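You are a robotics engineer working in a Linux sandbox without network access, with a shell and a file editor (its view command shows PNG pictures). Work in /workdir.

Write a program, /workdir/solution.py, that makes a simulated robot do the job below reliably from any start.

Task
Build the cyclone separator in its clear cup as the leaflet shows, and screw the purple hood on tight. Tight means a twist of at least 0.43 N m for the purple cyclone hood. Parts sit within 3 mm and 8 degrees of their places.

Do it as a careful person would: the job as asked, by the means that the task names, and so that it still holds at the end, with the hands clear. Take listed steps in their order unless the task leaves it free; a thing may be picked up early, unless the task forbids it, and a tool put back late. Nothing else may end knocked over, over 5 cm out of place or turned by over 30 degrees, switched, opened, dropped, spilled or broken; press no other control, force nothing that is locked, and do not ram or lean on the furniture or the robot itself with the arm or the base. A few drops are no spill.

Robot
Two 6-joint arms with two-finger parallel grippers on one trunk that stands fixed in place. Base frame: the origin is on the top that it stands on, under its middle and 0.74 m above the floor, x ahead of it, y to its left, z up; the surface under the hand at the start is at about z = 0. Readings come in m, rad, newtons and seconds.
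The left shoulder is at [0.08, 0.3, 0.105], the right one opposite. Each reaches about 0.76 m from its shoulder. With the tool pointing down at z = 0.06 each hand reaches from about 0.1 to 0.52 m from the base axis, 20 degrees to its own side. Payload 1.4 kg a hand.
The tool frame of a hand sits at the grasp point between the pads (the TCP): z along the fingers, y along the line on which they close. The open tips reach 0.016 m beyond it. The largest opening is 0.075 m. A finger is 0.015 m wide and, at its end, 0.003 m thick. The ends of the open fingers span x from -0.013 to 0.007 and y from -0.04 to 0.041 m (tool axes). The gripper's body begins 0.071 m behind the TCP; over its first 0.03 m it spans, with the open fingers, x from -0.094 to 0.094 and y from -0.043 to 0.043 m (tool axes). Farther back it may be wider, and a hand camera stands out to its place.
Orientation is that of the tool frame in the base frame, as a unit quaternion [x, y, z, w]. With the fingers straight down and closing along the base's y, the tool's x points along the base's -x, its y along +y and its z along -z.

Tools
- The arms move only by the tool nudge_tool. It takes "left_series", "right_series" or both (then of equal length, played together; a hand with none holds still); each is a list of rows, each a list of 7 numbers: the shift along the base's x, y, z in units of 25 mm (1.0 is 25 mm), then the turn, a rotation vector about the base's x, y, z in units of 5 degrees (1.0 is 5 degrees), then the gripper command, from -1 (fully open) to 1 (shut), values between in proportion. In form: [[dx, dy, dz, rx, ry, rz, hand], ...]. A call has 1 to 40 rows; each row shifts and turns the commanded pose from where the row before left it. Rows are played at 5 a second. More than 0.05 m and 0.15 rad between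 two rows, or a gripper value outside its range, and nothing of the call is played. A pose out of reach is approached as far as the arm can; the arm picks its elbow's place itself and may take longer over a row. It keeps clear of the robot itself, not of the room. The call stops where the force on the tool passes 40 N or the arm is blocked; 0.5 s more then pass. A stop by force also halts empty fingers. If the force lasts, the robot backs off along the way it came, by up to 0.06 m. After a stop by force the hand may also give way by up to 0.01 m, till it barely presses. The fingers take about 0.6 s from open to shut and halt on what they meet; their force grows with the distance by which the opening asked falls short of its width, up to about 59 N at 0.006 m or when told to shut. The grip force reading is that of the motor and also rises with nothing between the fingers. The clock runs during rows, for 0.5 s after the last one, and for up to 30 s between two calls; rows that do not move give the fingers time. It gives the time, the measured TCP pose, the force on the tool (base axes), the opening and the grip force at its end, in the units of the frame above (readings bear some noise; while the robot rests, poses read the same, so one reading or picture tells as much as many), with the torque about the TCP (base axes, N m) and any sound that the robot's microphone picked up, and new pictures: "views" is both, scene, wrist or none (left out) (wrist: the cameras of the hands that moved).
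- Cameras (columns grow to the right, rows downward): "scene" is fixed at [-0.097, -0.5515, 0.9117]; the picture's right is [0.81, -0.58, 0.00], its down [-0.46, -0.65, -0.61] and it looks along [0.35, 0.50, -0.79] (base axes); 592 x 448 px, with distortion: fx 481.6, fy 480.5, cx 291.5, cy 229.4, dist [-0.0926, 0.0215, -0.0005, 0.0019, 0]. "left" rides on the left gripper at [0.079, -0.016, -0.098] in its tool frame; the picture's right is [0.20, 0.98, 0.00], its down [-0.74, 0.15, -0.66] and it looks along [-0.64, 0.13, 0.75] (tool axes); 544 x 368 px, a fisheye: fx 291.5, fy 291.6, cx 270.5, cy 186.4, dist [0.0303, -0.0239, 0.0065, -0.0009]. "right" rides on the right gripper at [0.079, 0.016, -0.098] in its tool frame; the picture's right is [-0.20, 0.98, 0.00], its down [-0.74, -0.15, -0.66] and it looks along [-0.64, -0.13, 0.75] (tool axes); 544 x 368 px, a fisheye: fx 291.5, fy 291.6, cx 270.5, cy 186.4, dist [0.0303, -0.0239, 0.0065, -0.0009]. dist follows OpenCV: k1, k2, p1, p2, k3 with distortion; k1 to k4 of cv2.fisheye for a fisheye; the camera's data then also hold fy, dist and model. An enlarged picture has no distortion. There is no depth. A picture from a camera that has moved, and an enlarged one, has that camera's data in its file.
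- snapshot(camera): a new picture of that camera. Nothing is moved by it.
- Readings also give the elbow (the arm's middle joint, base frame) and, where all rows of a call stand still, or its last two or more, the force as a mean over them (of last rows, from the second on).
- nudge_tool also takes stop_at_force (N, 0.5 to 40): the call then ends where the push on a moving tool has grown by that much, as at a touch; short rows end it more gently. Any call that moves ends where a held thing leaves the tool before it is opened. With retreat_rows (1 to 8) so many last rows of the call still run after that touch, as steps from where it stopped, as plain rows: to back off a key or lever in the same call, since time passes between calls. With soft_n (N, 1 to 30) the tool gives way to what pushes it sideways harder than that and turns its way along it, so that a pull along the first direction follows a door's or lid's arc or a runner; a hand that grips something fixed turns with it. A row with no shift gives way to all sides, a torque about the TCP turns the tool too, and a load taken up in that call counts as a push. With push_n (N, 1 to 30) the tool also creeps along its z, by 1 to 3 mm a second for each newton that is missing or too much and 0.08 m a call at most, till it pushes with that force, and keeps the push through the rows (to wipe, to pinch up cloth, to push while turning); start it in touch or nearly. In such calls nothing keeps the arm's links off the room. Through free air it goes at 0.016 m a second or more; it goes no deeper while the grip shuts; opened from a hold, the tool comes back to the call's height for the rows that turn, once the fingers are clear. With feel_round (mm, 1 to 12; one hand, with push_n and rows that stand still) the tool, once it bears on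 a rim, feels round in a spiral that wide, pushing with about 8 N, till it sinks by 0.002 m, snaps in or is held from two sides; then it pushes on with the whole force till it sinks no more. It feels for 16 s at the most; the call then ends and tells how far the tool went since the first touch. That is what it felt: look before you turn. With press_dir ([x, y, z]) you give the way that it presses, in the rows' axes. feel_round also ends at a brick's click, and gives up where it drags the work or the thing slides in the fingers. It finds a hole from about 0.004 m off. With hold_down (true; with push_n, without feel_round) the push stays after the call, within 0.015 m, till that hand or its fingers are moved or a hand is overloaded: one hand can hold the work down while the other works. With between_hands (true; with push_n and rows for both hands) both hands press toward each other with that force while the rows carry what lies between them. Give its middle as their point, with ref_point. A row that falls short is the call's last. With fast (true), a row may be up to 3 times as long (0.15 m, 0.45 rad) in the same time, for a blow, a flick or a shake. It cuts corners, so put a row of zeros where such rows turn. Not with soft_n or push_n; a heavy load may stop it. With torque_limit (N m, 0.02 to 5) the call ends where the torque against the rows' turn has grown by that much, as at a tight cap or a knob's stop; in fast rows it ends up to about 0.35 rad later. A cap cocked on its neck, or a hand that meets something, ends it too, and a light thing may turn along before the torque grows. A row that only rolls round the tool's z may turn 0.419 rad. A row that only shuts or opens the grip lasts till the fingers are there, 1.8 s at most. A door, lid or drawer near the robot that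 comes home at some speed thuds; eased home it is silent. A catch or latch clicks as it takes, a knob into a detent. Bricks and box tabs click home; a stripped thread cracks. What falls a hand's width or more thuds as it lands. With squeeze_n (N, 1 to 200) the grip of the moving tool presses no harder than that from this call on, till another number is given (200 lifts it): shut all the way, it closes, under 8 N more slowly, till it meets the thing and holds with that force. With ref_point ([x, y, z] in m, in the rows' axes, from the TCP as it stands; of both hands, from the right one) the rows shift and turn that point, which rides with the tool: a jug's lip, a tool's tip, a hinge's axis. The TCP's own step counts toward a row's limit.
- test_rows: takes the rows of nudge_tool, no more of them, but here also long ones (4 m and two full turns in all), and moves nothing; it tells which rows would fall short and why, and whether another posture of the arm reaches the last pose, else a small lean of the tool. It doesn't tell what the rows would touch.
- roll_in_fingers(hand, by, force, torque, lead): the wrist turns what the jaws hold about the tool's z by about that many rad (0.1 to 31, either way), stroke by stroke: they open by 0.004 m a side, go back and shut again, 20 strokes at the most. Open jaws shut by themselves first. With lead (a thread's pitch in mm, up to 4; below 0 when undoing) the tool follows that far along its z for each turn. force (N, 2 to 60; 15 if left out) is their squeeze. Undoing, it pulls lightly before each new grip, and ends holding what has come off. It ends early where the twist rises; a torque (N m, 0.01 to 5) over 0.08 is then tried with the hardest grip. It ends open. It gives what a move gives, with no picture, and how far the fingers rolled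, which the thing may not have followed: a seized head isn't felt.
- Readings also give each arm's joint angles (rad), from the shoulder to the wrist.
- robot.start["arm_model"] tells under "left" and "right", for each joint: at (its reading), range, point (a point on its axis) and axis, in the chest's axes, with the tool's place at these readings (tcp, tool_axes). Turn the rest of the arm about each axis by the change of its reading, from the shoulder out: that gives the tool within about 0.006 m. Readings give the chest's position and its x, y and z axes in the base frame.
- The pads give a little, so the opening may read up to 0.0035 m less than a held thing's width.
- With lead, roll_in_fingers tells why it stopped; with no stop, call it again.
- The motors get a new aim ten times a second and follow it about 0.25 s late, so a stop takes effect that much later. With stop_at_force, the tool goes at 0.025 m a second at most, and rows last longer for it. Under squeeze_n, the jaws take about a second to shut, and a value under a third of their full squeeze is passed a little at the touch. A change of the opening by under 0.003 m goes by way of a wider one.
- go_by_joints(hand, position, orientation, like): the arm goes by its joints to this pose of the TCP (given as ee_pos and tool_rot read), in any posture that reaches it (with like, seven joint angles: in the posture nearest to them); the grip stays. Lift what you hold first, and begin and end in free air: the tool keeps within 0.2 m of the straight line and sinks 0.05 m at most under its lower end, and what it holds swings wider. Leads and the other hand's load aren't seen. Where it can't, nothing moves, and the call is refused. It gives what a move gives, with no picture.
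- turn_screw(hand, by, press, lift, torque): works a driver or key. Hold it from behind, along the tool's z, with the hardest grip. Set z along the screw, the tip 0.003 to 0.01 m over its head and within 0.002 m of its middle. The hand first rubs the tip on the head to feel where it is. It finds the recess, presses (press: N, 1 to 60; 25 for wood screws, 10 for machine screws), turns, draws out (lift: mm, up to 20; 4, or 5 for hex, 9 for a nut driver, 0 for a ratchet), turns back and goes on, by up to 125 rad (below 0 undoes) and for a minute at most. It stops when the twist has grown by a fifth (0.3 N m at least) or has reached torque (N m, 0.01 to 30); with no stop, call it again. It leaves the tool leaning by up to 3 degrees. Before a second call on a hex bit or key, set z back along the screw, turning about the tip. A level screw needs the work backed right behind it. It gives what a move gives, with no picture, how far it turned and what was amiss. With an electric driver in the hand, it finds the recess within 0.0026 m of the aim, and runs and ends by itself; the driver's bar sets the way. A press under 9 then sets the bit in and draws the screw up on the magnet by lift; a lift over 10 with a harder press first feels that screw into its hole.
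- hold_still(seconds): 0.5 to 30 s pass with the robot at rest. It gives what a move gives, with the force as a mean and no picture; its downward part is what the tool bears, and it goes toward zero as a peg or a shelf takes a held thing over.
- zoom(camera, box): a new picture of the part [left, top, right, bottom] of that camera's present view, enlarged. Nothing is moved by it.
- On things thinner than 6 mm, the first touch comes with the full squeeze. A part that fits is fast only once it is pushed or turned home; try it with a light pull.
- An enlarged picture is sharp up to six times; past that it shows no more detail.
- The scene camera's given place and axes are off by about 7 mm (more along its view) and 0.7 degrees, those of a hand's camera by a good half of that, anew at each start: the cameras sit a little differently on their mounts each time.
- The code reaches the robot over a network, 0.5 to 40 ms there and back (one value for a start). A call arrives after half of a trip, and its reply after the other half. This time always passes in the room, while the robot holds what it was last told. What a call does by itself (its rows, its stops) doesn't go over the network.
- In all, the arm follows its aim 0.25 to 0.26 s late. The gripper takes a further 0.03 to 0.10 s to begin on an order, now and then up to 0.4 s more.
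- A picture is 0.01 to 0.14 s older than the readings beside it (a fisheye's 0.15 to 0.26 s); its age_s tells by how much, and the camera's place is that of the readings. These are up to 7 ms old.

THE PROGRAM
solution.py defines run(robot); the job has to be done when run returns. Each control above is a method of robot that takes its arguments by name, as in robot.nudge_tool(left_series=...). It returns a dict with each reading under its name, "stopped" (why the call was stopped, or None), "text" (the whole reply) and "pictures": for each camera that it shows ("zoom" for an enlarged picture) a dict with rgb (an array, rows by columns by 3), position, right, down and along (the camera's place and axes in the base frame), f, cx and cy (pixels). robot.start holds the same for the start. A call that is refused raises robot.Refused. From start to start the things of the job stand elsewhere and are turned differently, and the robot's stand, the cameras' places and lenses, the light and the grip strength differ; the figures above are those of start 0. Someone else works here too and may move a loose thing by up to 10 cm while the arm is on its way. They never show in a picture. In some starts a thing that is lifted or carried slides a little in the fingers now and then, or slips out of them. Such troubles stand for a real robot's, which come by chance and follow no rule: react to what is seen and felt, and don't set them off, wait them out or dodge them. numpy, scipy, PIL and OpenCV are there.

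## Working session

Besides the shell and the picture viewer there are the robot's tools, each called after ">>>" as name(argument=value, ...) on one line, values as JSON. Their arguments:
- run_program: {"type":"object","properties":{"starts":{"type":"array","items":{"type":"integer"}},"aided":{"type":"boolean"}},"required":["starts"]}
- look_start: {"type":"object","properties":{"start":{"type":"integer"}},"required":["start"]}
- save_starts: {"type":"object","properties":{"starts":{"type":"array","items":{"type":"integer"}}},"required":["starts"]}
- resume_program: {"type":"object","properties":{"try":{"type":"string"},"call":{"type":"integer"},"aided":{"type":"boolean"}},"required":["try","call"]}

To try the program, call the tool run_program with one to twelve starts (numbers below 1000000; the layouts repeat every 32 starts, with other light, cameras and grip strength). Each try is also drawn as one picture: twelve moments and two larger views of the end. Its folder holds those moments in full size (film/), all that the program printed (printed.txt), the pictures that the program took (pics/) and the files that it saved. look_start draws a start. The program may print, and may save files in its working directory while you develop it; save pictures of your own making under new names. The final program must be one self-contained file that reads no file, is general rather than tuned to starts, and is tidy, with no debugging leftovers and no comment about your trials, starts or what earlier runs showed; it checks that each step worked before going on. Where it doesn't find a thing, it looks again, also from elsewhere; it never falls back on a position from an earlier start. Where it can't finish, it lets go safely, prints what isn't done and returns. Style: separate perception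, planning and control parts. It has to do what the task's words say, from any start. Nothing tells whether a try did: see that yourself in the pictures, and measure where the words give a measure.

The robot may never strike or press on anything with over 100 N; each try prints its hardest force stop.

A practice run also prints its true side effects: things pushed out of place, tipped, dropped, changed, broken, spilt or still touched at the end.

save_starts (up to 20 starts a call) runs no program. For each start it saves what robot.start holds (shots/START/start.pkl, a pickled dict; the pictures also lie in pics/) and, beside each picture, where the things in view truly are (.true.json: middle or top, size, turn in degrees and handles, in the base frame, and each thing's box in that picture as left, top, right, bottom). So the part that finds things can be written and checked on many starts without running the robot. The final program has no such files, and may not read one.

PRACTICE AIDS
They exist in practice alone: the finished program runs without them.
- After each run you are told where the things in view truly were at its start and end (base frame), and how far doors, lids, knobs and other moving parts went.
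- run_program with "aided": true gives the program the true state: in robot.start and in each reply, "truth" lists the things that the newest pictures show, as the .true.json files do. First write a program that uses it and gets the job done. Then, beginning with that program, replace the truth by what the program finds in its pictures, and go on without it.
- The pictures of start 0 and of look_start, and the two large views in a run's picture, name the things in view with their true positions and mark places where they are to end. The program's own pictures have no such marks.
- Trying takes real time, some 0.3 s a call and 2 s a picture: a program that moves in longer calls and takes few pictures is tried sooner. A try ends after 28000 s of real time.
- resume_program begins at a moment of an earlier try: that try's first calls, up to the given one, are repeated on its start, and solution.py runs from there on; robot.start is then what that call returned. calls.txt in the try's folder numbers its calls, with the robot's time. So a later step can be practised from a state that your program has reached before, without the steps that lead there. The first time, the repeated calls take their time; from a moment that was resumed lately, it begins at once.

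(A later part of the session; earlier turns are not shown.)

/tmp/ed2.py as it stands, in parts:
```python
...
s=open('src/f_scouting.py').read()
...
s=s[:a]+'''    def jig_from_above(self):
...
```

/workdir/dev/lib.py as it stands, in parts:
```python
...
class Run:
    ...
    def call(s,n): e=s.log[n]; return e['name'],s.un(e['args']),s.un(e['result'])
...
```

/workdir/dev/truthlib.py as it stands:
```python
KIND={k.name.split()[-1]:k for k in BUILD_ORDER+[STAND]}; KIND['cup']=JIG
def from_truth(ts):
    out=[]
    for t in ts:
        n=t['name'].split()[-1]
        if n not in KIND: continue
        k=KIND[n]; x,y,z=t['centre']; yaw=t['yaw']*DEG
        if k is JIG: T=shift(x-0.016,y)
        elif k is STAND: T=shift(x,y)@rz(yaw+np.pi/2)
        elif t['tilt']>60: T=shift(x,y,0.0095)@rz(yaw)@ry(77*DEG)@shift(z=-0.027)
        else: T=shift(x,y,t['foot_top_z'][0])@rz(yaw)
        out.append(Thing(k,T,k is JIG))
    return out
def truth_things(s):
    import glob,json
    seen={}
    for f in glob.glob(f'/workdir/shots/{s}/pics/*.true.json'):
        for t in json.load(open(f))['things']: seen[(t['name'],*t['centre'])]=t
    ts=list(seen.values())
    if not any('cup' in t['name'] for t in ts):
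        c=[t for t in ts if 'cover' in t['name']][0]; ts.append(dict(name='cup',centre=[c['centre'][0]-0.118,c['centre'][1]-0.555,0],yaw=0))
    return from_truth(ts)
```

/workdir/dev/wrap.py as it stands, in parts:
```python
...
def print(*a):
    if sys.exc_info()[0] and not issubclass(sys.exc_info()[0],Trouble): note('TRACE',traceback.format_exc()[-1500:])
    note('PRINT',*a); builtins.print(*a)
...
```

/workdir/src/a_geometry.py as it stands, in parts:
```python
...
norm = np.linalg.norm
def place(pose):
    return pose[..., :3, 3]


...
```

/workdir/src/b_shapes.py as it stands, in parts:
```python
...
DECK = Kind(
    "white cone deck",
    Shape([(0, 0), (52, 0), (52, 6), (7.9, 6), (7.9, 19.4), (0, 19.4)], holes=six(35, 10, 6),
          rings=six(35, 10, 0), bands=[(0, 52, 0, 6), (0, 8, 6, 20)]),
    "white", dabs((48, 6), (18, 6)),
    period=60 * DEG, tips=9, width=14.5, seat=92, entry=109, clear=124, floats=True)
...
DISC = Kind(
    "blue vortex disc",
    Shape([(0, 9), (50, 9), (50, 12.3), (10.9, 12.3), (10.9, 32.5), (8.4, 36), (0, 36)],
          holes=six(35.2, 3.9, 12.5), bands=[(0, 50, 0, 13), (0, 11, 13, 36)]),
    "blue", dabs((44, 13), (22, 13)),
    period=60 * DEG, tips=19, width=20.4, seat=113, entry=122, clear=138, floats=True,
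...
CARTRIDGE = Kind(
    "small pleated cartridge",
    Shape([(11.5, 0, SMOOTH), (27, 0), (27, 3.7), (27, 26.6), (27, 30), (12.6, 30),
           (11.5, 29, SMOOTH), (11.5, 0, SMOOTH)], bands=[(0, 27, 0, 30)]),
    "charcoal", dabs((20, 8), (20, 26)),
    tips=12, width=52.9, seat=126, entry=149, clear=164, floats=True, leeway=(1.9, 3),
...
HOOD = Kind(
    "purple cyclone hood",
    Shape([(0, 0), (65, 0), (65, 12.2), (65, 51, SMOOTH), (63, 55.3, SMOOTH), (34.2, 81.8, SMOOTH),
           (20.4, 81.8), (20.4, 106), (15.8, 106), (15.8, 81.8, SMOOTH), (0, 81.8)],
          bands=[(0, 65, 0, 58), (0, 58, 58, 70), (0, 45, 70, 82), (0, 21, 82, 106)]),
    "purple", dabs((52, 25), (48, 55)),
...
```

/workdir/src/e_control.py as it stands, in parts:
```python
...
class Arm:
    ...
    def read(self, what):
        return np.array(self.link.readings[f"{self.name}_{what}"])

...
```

```bash
cd /workdir; cat > dev/stack.py <<'E'
"""true offsets (mm) of cup and stack after each inspection"""
exec(open('/workdir/dev/lib.py').read())
for d in [d for n in sys.argv[1:] for d in sorted(glob.glob('/workdir/runs/%03d_start*'%int(n)))]:
    name='%d.%s'%(int(d.split('/')[-1][:3]),d.split('start')[-1]); R=Run(name); s=name
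    for i,e in enumerate(R.log):
        if e['name']!='measure_seated': continue
        _,a,r=R.call(i); k=a[1].kind
        if k not in (DECK,DISC,CARTRIDGE,HOOD): continue
        T={t['name'].split()[-1]:(np.array(t['centre'][:2])-place(R.true_jig)[:2])*1000 for t in R.views[a[0].num]['truth']}
        s+=' | %s:'%k.name.split()[-1][:4]+' '.join('%s(%d,%d)'%(n[:2],*np.round(T[n])) for n in ('shroud','deck','disc','cartridge') if n in T and norm(T[n])<9)
    print(s)
E
python3 dev/stack.py 42; for s in 288 299 309 315; do awk '/MOVE SMALL/{f=1} f{print} /MOVE PURPLE/{exit}' runs/042_start$s/notes.txt | grep "MOVE SMALL\|measure_held\|assembly\|inspect\|seated" | tail -5 | cut -c1-150; done
```

```text
42.288 | deck:sh(0,0) de(1,0) | disc:sh(1,-1) de(1,-1) di(0,-1) | cart:sh(1,-1) de(1,-1) di(1,0) ca(1,0) | hood:sh(1,0) de(2,-1) di(1,0) ca(2,0)
42.291 | deck:sh(0,0) de(1,-1) | disc:sh(0,-1) de(-1,0) di(0,0) | cart:sh(0,-1) de(-1,0) di(0,0) ca(0,0) | hood:sh(0,-1) de(0,0) di(0,-1) ca(0,0)
42.293 | deck:sh(0,0) de(-1,0) | disc:sh(0,0) de(0,0) di(-1,0) | cart:sh(0,0) de(0,0) di(-1,-1) ca(-1,-1) | hood:sh(0,0) de(1,0) di(-1,0) ca(0,-1)
42.295 | deck:sh(0,0) de(0,0) | disc:sh(0,0) de(1,0) di(0,0) | cart:sh(0,0) de(1,0) di(-1,0) ca(-1,0) | hood:sh(0,0) de(1,0) di(0,0) ca(-1,0)
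42.297 | deck:sh(1,0) de(1,0) | disc:sh(1,0) de(0,-1) di(1,0) | cart:sh(1,0) de(0,0) di(0,1) ca(1,0) | hood:sh(1,1) de(1,0) di(0,1) ca(1,1)
42.299 | deck:sh(0,0) de(-1,1) | disc:sh(1,0) de(1,0) di(1,1) | cart:sh(1,0) de(1,0) di(1,1) ca(1,1) | hood:sh(1,0) de(1,0) di(1,0) ca(1,0)
42.300 | deck:sh(0,-1) de(1,-1) | disc:sh(0,0) de(0,1) di(0,1) | cart:sh(0,0) de(0,1) di(0,1) ca(0,0) | hood:sh(0,0) de(0,1) di(0,1) ca(0,1)
42.302 | deck:sh(1,0) de(1,1) | disc:sh(-1,0) de(-1,0) di(0,1) | cart:sh(-1,0) de(-1,0) di(0,0) ca(0,0) | hood:sh(-1,1) de(-1,1) di(0,1) ca(0,1)
42.304 | deck:sh(1,0) de(1,-1) | disc:sh(0,0) de(0,1) di(1,0) | cart:sh(0,0) de(0,1) di(0,0) ca(0,-1) | hood:sh(1,0) de(1,0) di(1,-1) ca(1,-2)
42.307 | deck:sh(0,0) de(0,-1) | disc:sh(0,0) de(-1,0) di(0,1) | cart:sh(0,0) de(-1,0) di(0,0) ca(0,0) | hood:sh(0,0) de(0,0) di(0,0) ca(1,1)
42.309 | deck:sh(0,0) de(0,1) | disc:sh(0,0) de(0,0) di(0,0) | cart:sh(0,0) de(0,0) di(1,0) ca(1,1) | hood:sh(1,0) de(1,0) di(1,0) ca(2,1)
42.315 | deck:sh(0,0) de(0,0) | disc:sh(1,0) de(1,1) di(0,1) | cart:sh(1,0) de(1,1) di(1,0) ca(1,0) | hood:sh(1,0) de(1,1) di(1,0) ca(2,0)
 482.5 #310 measure_held v177 0.1s cartridge sup 0.66 n 537 moved [-0.1 -0.2 0.0 -1.1 0.8 -0.0] err[0.3 -0.6 -0.0] tilt 1.9/2 true[290 64 170]
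 482.5 #311 measure_assembly v178 0.5s sup 0.51 n 836 top moves [0.6 -0.4 -0.7] [0.0 -0.6 0.2]
 493.9 #312 measure_assembly v179 0.5s sup 0.49 n 991 top moves [1.0 0.3 0.9] [-0.3 -0.5 0.1]
 493.9 #313 measure_seated v179 0.3s cartridge sup 0.72 n 472 moved [1.6 0.2 0.1 0.1 0.1 0.0] err[1.0 0.3 0.4] tilt 0.1/0 true[293 65 141]
 493.9 == inspect 2s real 731 fixed True off [1.6 0.2 0.0] err[0.6 0.2 0.0] tilt 0.0/0 true[293 65 141]
 512.9 #334 measure_held v195 0.2s cartridge sup 0.71 n 563 moved [0.1 0.0 -0.3 -0.1 -0.1 0.0] err[0.7 -0.1 1.6] tilt 0.7/1 true[291 -34 166]
 512.9 #335 measure_assembly v196 0.6s sup 0.59 n 841 top moves [1.5 0.7 1.2] [-0.0 0.3 -0.0]
 521.4 #336 measure_assembly v197 0.5s sup 0.55 n 946 top moves [0.5 0.3 1.3] [0.2 -0.7 0.1]
 521.4 #337 measure_seated v197 0.3s cartridge sup 0.72 n 504 moved [1.1 0.6 0.7 -0.1 0.2 -0.0] err[0.3 -0.3 1.3] tilt 0.1/0 true[293 -34 141]
 521.4 == inspect 2s real 753 fixed True off [1.1 0.6 0.0] err[0.1 -0.4 0.0] tilt 0.0/0 true[293 -34 141]
 410.7 #311 measure_held v177 0.2s cartridge sup 0.75 n 482 moved [-0.1 0.0 -0.1 0.1 0.1 0.0] err[-0.3 -1.1 0.3] tilt 0.0/0 true[292 -334 171]
 410.7 #312 measure_assembly v178 0.6s sup 0.74 n 663 top moves [-0.4 -0.4 0.5] [-0.2 0.1 0.2]
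 420.2 #313 measure_assembly v179 0.7s sup 0.56 n 926 top moves [0.3 0.1 1.6] [-0.7 0.1 0.2]
 420.2 #314 measure_seated v179 0.3s cartridge sup 0.79 n 278 moved [0.9 -0.2 0.3 0.0 -0.2 0.0] err[-0.0 -1.1 1.0] tilt 0.3/0 true[293 -334 141]
 420.2 == inspect 3s real 656 fixed True off [0.9 -0.2 0.0] err[-0.1 -1.2 0.0] tilt 0.0/0 true[293 -334 141]
 509.2 #316 measure_held v155 0.2s cartridge sup 0.74 n 545 moved [0.1 0.1 -0.1 0.1 -0.1 -0.0] err[0.3 -0.6 -0.2] tilt 0.0/0 true[291 -34 171]
 509.2 #317 measure_assembly v156 0.5s sup 0.66 n 783 top moves [0.4 -1.2 0.0] [-0.1 -0.1 -0.0]
 518.2 #318 measure_assembly v157 0.6s sup 0.49 n 909 top moves [-1.4 0.6 1.0] [0.0 -0.1 -0.1]
 518.2 #319 measure_seated v157 0.4s cartridge sup 0.73 n 489 moved [0.5 0.4 0.1 -0.1 -0.0 -0.0] err[-1.1 0.7 0.5] tilt 0.1/0 true[293 -35 141]
 518.2 == inspect 3s real 746 fixed True off [0.5 0.4 0.0] err[-0.5 0.4 0.0] tilt 0.0/0 true[293 -35 141]
```

```bash
cd /workdir; cat dev/drop.py; grep -h "DROP" runs/030_*/notes.txt runs/040_*/notes.txt | sed 's/.*DROP //' | awk '{k=$1; t=$0; sub(/.*-> /,"",t); n=split(t,a,"tilt "); x=a[2]; sub(/;.*/,"",x); c[k" tilt "int((x+7)/15)*15]++} END{for(i in c) print i,c[i]}' | sort; echo; grep -l "left the tool\|slipped" runs/0[234]*/notes.txt | wc -l; grep -h -B2 -A0 "PRINT.*\(left the tool\|slipped\)" runs/02[5-9]*/notes.txt runs/03[2789]*/notes.txt runs/042*/notes.txt | grep ">>\| at \[" | grep " at \[" | cut -c1-60 | head -30
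```

```text
# ---- practice only: let parts fall on purpose, to see how they land and to try the recovery
class DROP:
    rng=np.random.default_rng(int(os.getcwd().split('start')[-1])+1000*int(os.getcwd().split('/')[-1][:3])); at=None; done=0; chance={CONE:0.22}; default=0.45; stats_only=False; last=None
_carry=Job.carry
def _dropping_carry(self,arm,spot):
    key=len(self.bench.to_do)
    if key!=DROP.last and spot.final:
        DROP.last=key
        if DROP.rng.random()<DROP.chance.get(arm.load.thing.kind,DROP.default): DROP.at=DROP.rng.uniform(0.08,0.42)
    try: _carry(self,arm,spot)
    finally: DROP.at=None
Job.carry=_dropping_carry
_play=Arm.play
def _dropping_play(self,aims,**o):
    if DROP.at is None or not self.load or len(aims)<4: return _play(self,aims,**o)
    f,DROP.at=DROP.at,None; k=min(max(1,int(f*len(aims))),len(aims)-1,36); batch=np.array(list(aims[:k])+[aims[min(k+i,len(aims)-1)] for i in range(3)])
    ser=self.series(batch); rows=ser[self.name+'_series']; kind=self.load.thing.kind
    for r in rows[k:]: r[6]=1-2*min(kind.width*MM+0.012,FULL_OPENING)/FULL_OPENING
    P=self.model.tool(batch[k])@self.load.pose
    self.link.call('nudge_tool',**ser); self.aim=batch[-1]; self.link.call('hold_still',seconds=2); self.set_fingers(0.0)
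    seen={}
    for cam in ('scene',self.name):
        for t in self.link.call('snapshot',camera=cam).get('truth',[]): seen[(t['name'],*t['centre'])]=t
    W=DEV.true_jig@inv(DEV.job.bench.jig.pose); known=[apply(W,t.middle[None])[0] for t in DEV.job.bench.but(self.load.thing)]
    out=[t for t in seen.values() if t['name'].split()[-1] in KIND and min(norm(np.array(t['centre'])-q) for q in known)>0.012]
    rel=lambda p:_r((np.array(p)-place(DEV.true_jig))*1000,0)
    note('DROP %s f%.2f from'%(kind.name.split()[-1],f),rel(place(W@P)),'->',*['%s %s tilt %s;'%(t['name'].split()[-1],rel(t['centre']),t['tilt']) for t in out])
    raise Trouble('dropped on purpose')
Arm.play=_dropping_play
cartridge tilt 0 5
cartridge tilt 90 2
cone tilt 0 15
cone tilt 45 1
cone tilt 75 12
cone tilt 90 1
deck tilt 0 9
disc tilt 0 2
hood tilt 0 3
hood tilt 135 1
shroud tilt 0 6
shroud tilt 180 1
shroud tilt 30 1
skirt tilt 0 5
skirt tilt 180 1
skirt tilt 45 1
tube tilt 0 7
tube tilt 75 1
tube tilt 90 3

13
 176.3    l v0.06 at [164 -37 82] err [-0.5 -0.3 1.3 -0.1 -0
 155.9    l v0.15 at [382 75 162] err [53.7 120.9 3.1 -5.3 -
 139.1    l v0.15 at [360 57 192] err [123.0 108.2 35.2 -1.3
 458.7    r v0.15 at [233 -176 166] err [-59.8 -89.4 -27.9 3
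 611.7    r v0.03T at [313 -143 133] err [0.5 -0.4 1.6 0.3 0
 182.5    l v0.15 at [445 244 126] err [136.4 157.8 -22.1 -0
 167.5    l v0.15 at [288 -12 162] err [98.4 84.2 8.0 -9.5 -
 121.7    l v0.15 at [380 276 143] err [85.9 212.2 5.4 -0.9 
 430.0    r v0.15 at [432 -75 250] err [154.8 55.1 57.5 -8.7
  97.0    l v0.06 at [179 229 90] err [-2.0 0.7 -0.8 0.3 0.3
 314.3    l v0.06 at [205 147 82] err [0.6 0.3 1.8 -0.3 -0.2
 536.3    r v0.15 at [540 -343 287] err [267.6 -306.8 2.5 10
```

```bash
cd /workdir; for s in 291 295 299; do grep -B4 -A4 "PRINT.*left the tool" runs/042_start$s/notes.txt | grep -v ">>" | cut -c1-150; echo; done
```

```text
 426.3    r v0.06 at [457 -66 75] err [-0.1 -0.7 -4.4 -0.4 0.9 -0.0] F [-0 -0 -1] Mz -0.01 w 22.8
 426.3 #292 measure_held v158 0.6s cone sup 0.64 n 297 moved [-0.2 -0.6 0.9 -1.0 -0.6 0.0] err[-0.9 -0.6 1.5] tilt 1.4/1 true[467 -98 47]
 430.0    r v0.15 at [432 -75 250] err [154.8 55.1 57.5 -8.7 -3.2 104.6] F [-2 0 -3] Mz -0.03 w 0.0
 430.0 PRINT The yellow cyclone cone: the right arm was stopped: stopped in row 10 (right hand): the held thing left the tool; the commanded pose is n
 434.1    r v0.06 at [422 -94 290] err [3.2 0.7 0.8 0.5 -0.7 0.2] F [-2 -0 -2] Mz -0.01 w 11.0
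 434.1 #297 find v165 1.3s yellow cyclone cone 1 of 1 least 0.62 [448 -80 10]err[1.5 -0.9 0.2] tilt 75.9/77 true[452 -117 10]
 434.1 == first_move 7s real 612 MOVE YELLOW CYCLONE CONE right cost 24.9 pitch -40 skew 0 final True[13 23 104 31 57 -32] to[287 -133 68]
 445.8    r v0.20 at [431 -132 56] err [2.7 1.3 -2.2 0.0 -0.0 0.2] F [2 1 -0] Mz -0.02 w 46.0

  92.2    l v0.06 at [183 229 65] err [1.7 1.2 -1.4 0.3 0.4 0.1] F [-0 -0 0] Mz 0.03 w 71.0
  93.1    l v0.03 at [182 229 66] err [1.2 0.4 -0.1 -0.0 -0.1 -0.1] F [2 0 1] Mz 0.05 w 71.0
  97.0    l v0.06 at [179 229 90] err [-2.0 0.7 -0.8 0.3 0.3 0.1] F [0 0 1] Mz 0.00 w 0.1
  97.0 PRINT The grey dust tube: the left arm was stopped: stopped in row 5 (left hand): the held thing left the tool; the commanded pose is now the m
 101.0    l v0.06 at [163 229 132] err [-0.3 0.7 0.1 -0.0 0.1 -0.0] F [1 1 -2] Mz -0.02 w 10.7
 101.0 #81 find v50 0.3s grey dust tube 1 of 1 least 0.62 [183 231 34]err[0.6 0.6 0.4] tilt 0.1/0 true[169 226 34]
 101.0 == first_move 0s real 140 MOVE GREY DUST TUBE left cost 1.2 pitch 10 skew 0 final True[38 -31 139 66 84 -54] to[305 70 14]
 108.2    l v0.20 at [183 242 111] err [0.3 -0.2 1.2 0.1 -0.3 0.1] F [1 -0 1] Mz 0.03 w 71.0

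 306.7 #234 measure_loose v124 0.4s cone sup 0.70 n 366 moved [-1.5 1.2 1.0 0.3 0.3 0.0] err[-0.2 0.7 0.6] tilt 0.3/0 true[215 122 27]
 309.3    l v0.06 at [204 146 57] err [-0.9 0.9 -1.4 0.3 0.4 0.3] F [-0 -0 1] Mz -0.04 w 46.5
 314.3    l v0.06 at [205 147 82] err [0.6 0.3 1.8 -0.3 -0.2 0.2] F [-0 -0 -0] Mz -0.01 w 0.2
 314.3 PRINT The yellow cyclone cone: the left arm was stopped: stopped in row 5 (left hand): the held thing left the tool; the commanded pose is now 
 318.4    l v0.06 at [197 161 125] err [-0.0 1.6 0.5 -0.2 0.0 0.0] F [-1 -0 -1] Mz 0.01 w 11.2
 318.4 #243 find v131 0.5s yellow cyclone cone 1 of 1 least 0.62 [207 141 27]err[-0.6 -0.1 0.1] tilt 0.2/0 true[214 123 27]
 318.4 == first_move 0s real 449 MOVE YELLOW CYCLONE CONE right cost 0.3 pitch 20 skew -0 final True[19 18 98 39 91 5] to[257 -34 68]
 327.4    l v0.20 at [41 861 213] err [-2.1 -0.1 1.5 0.1 0.1 0.1] F [0 -3 -1] Mz -0.04 w 11.2
--
 533.3    r v0.06 at [537 -348 123] err [-1.9 0.0 -3.6 -0.1 1.0 -0.1] F [-4 1 -3] Mz -0.02 w 40.3
 533.3 #343 measure_held v206 0.2s hood sup 0.66 n 292 moved [-0.9 0.2 -0.8 0.0 0.2 -0.0] err[0.2 -2.0 3.3] tilt 1.2/1 true[542 -368 73]
 536.3    r v0.15 at [540 -343 287] err [267.6 -306.8 2.5 10.4 -11.1 -71.1] F [-1 1 -0] Mz 0.04 w 0.0
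 536.3 PRINT The purple cyclone hood: the right arm was stopped: stopped in row 8 (right hand): the held thing left the tool; the commanded pose is no
 540.1    r v0.06 at [511 -344 313] err [1.1 -1.6 -5.9 0.0 0.7 -0.3] F [-0 0 -1] Mz -0.06 w 11.3
 540.1 #345 find v213 0.2s purple cyclone hood 1 of 1 least 0.62 [559 -345 52]err[1.1 -0.6 -0.6] tilt 0.4/0 true[560 -366 53]
 540.1 == first_move 0s real 782 MOVE PURPLE CYCLONE HOOD right cost 0.7 pitch 20 skew 0 final True[-8 43 51 63 87 -6] to[287 -16 86]
 544.6    r v0.20 at [536 -345 138] err [-3.0 0.4 -4.3 -0.6 0.9 0.3] F [-1 0 -1] Mz 0.01 w 64.0
```

```bash
cd /workdir; grep -n "DROP" runs/040_start236/notes.txt | tail -1; grep -A14 "$(grep "DROP" runs/040_start236/notes.txt | tail -1 | cut -c1-12)" runs/040_start236/notes.txt | cut -c1-160 | tail -14; cat dev/lyingtest.py; cat show.py | head -20
```

```text
312: 493.9 DROP cone f0.24 from [101 32 117] -> cone [109 27 27] tilt 0;
 493.9    r v0.15 at [344 -228 198] err [104.4 19.2 2.3 -0.6 3.8 37.0] F [-1 1 0] Mz 0.00 w 0.0
 493.9 PRINT The yellow cyclone cone: dropped on purpose.
 497.8    r v0.06 at [323 -232 240] err [-0.9 -0.6 1.8 0.5 -0.5 0.1] F [-1 -1 -0] Mz 0.01 w 11.0
 497.8 #414 find v257 1.0s yellow cyclone cone 1 of 1 least 0.62 [385 -240 27]err[-0.5 -0.8 -0.1] tilt 0.0/0 true[401 -208 27]
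 497.8 == first_move 0s real 791 MOVE YELLOW CYCLONE CONE left cost 10.4 pitch 50 skew -0 final True[49 52 54 33 59 -29] to[246 -251 68]
 507.6    r v0.20 at [-387 -690 214] err [3.0 -0.6 -2.2 -0.0 -0.3 0.2] F [1 1 1] Mz -0.01 w 11.0
 515.0    l v0.20 at [386 -200 89] err [2.2 -2.9 4.8 -0.6 -0.7 -0.3] F [-3 2 -1] Mz 0.05 w 46.1
 515.0 #416 find v258 0.1s purple cyclone hood 0 of 1 least 0.62
 515.0 #421 measure_loose v259 0.4s cone sup 0.74 n 335 moved [0.6 1.2 0.8 0.1 0.1 0.0] err[0.1 0.4 0.7] tilt 0.1/0 true[401 -208 27]
 517.5    l v0.06 at [385 -230 56] err [-0.2 0.1 0.6 -0.2 -0.1 -0.6] F [-2 2 -1] Mz -0.03 w 46.1
 521.8    l v0.06 at [385 -231 83] err [-1.2 0.9 -0.4 0.4 0.3 -0.1] F [-0 1 -0] Mz -0.01 w 23.1
 521.8 #423 measure_held v260 0.2s cone sup 0.79 n 332 moved [0.0 0.7 -0.8 0.4 1.7 0.0] err[0.6 1.0 0.4] tilt 1.9/2 true[400 -207 51]
 526.0    l v0.15 at [248 -244 193] err [-0.4 0.1 -2.6 0.3 0.2 0.2] F [-3 4 -3] Mz 0.07 w 23.1
 528.1    l v0.06 at [249 -246 159] err [0.2 -1.8 -3.6 -0.0 0.2 -0.1] F [2 -3 1] Mz 0.07 w 23.1
import sys; args=sys.argv[1:]; sys.argv=['x']
exec(open('/workdir/dev/plantest.py').read().split("if __name__")[0])
kind={'cone':CONE,'tube':TUBE,'cart':CARTRIDGE}[args[0]]; rng=np.random.default_rng(int(args[1])); res=[]
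for s in map(int,args[2:]):
    b,M,park,spaces=world(s); n=BUILD_ORDER.index(kind)+(3 if kind is CONE else 0)
    for k in BUILD_ORDER[:n]:
        if not b.loose(k): continue
        t=b.loose(k)[0]; t.pose,t.fixed=b.seats(k)[0].pose,True; b.things=b.but(t)+[t]
    c=b.loose(kind)[0]; start=c.middle*(1,1,0)
    for i in range(6):
        while True:
            f=rng.random(); p=start*(1-f)+f*place(b.jig.pose)+np.r_[rng.normal(0,0.05,2),0]
            pose=resting_poses(kind,p,True)[rng.integers(24)]
            if b.jig.distance(np.array([p+(0,0,0.004)]))[0]<-0.002: pose=shift(z=0.0086)@pose
            h=apply(pose,kind.shape.hull)
            if norm(p[:2]-place(b.jig.pose)[:2])>0.07 and all(o.distance(h).min()>-0.001 for o in b.but(c)+b.surroundings): break
        c.pose=pose; out=[]
        for skew in (0,):
            g=apply(pose,np.array([[0,0,kind.tips*MM+0.005]]))[0]; c.pose=twist((0,0,0,0,0,skew*DEG),g)@pose
            P=MovePlanner(spaces()); out.append(P.picking([c],[c.pose]).min())
            if skew==0: t0=time.time(); m=P.first_move(c,b.seats(kind)[0],b.stopovers(c,c.pose)); dt=time.time()-t0
        res.append(out*7+[m.cost]); print(s,((p-place(b.jig.pose))[:2]*1000).round(),np.round(out,0),'move %.0f %s %.0fs'%(m.cost,m.spot.final,dt),flush=True)
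r=np.array(res); print('pickable: plain %.2f  15: %.2f  30: %.2f 45: %.2f | move %.2f'%(*[(r[:,:k].min(1)<35).mean() for k in (1,3,5,7)],np.isfinite(r[:,-1]).mean()))
import sys
exec(open('/workdir/dev/lib.py').read())
R=Run(sys.argv[1]); cols=int(sys.argv[2]); sc=float(sys.argv[3]); ims=[]
for a in sys.argv[4:]:
    if a[0]=='v': ims.append(label(draw(R.view(int(a[1:])),[],scale=sc),a))
    elif a[0]=='r': ims.append(label(draw(R.view(int(a[1:])),[],scale=sc,mask=False),a))
    elif a[0]=='a': ims.append(R.picture(int(a[1:]),sc,True))
    else: ims.append(R.picture(int(a),sc))
tile(ims,cols)
```

```bash
cd /workdir && ls && cat build.sh && diff -r src old/src_042 && echo same && python3 dev/lint.py && wc -l src/*.py
```

```text
__pycache__
build.sh
dev
dump.py
mk.sh
mont.py
notes.sh
old
pics
runs
shots
show.py
solution.py
src
start0
#!/bin/bash
cd /workdir; cat src/[a-g]*.py > solution.py
if [ "$1" != final ]; then cat dev/wrap.py >> solution.py; [ -n "$2" ] && cat "$2" >> solution.py; fi
python3 -m py_compile solution.py && wc -l solution.py
same
unused: []
undefined: []
dups []
   232 src/a_geometry.py
   341 src/b_shapes.py
   327 src/c1_views.py
   330 src/c2_finding.py
   406 src/d_planning.py
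   247 src/e_control.py
   432 src/f_scouting.py
   240 src/g_job.py
  2555 total
```

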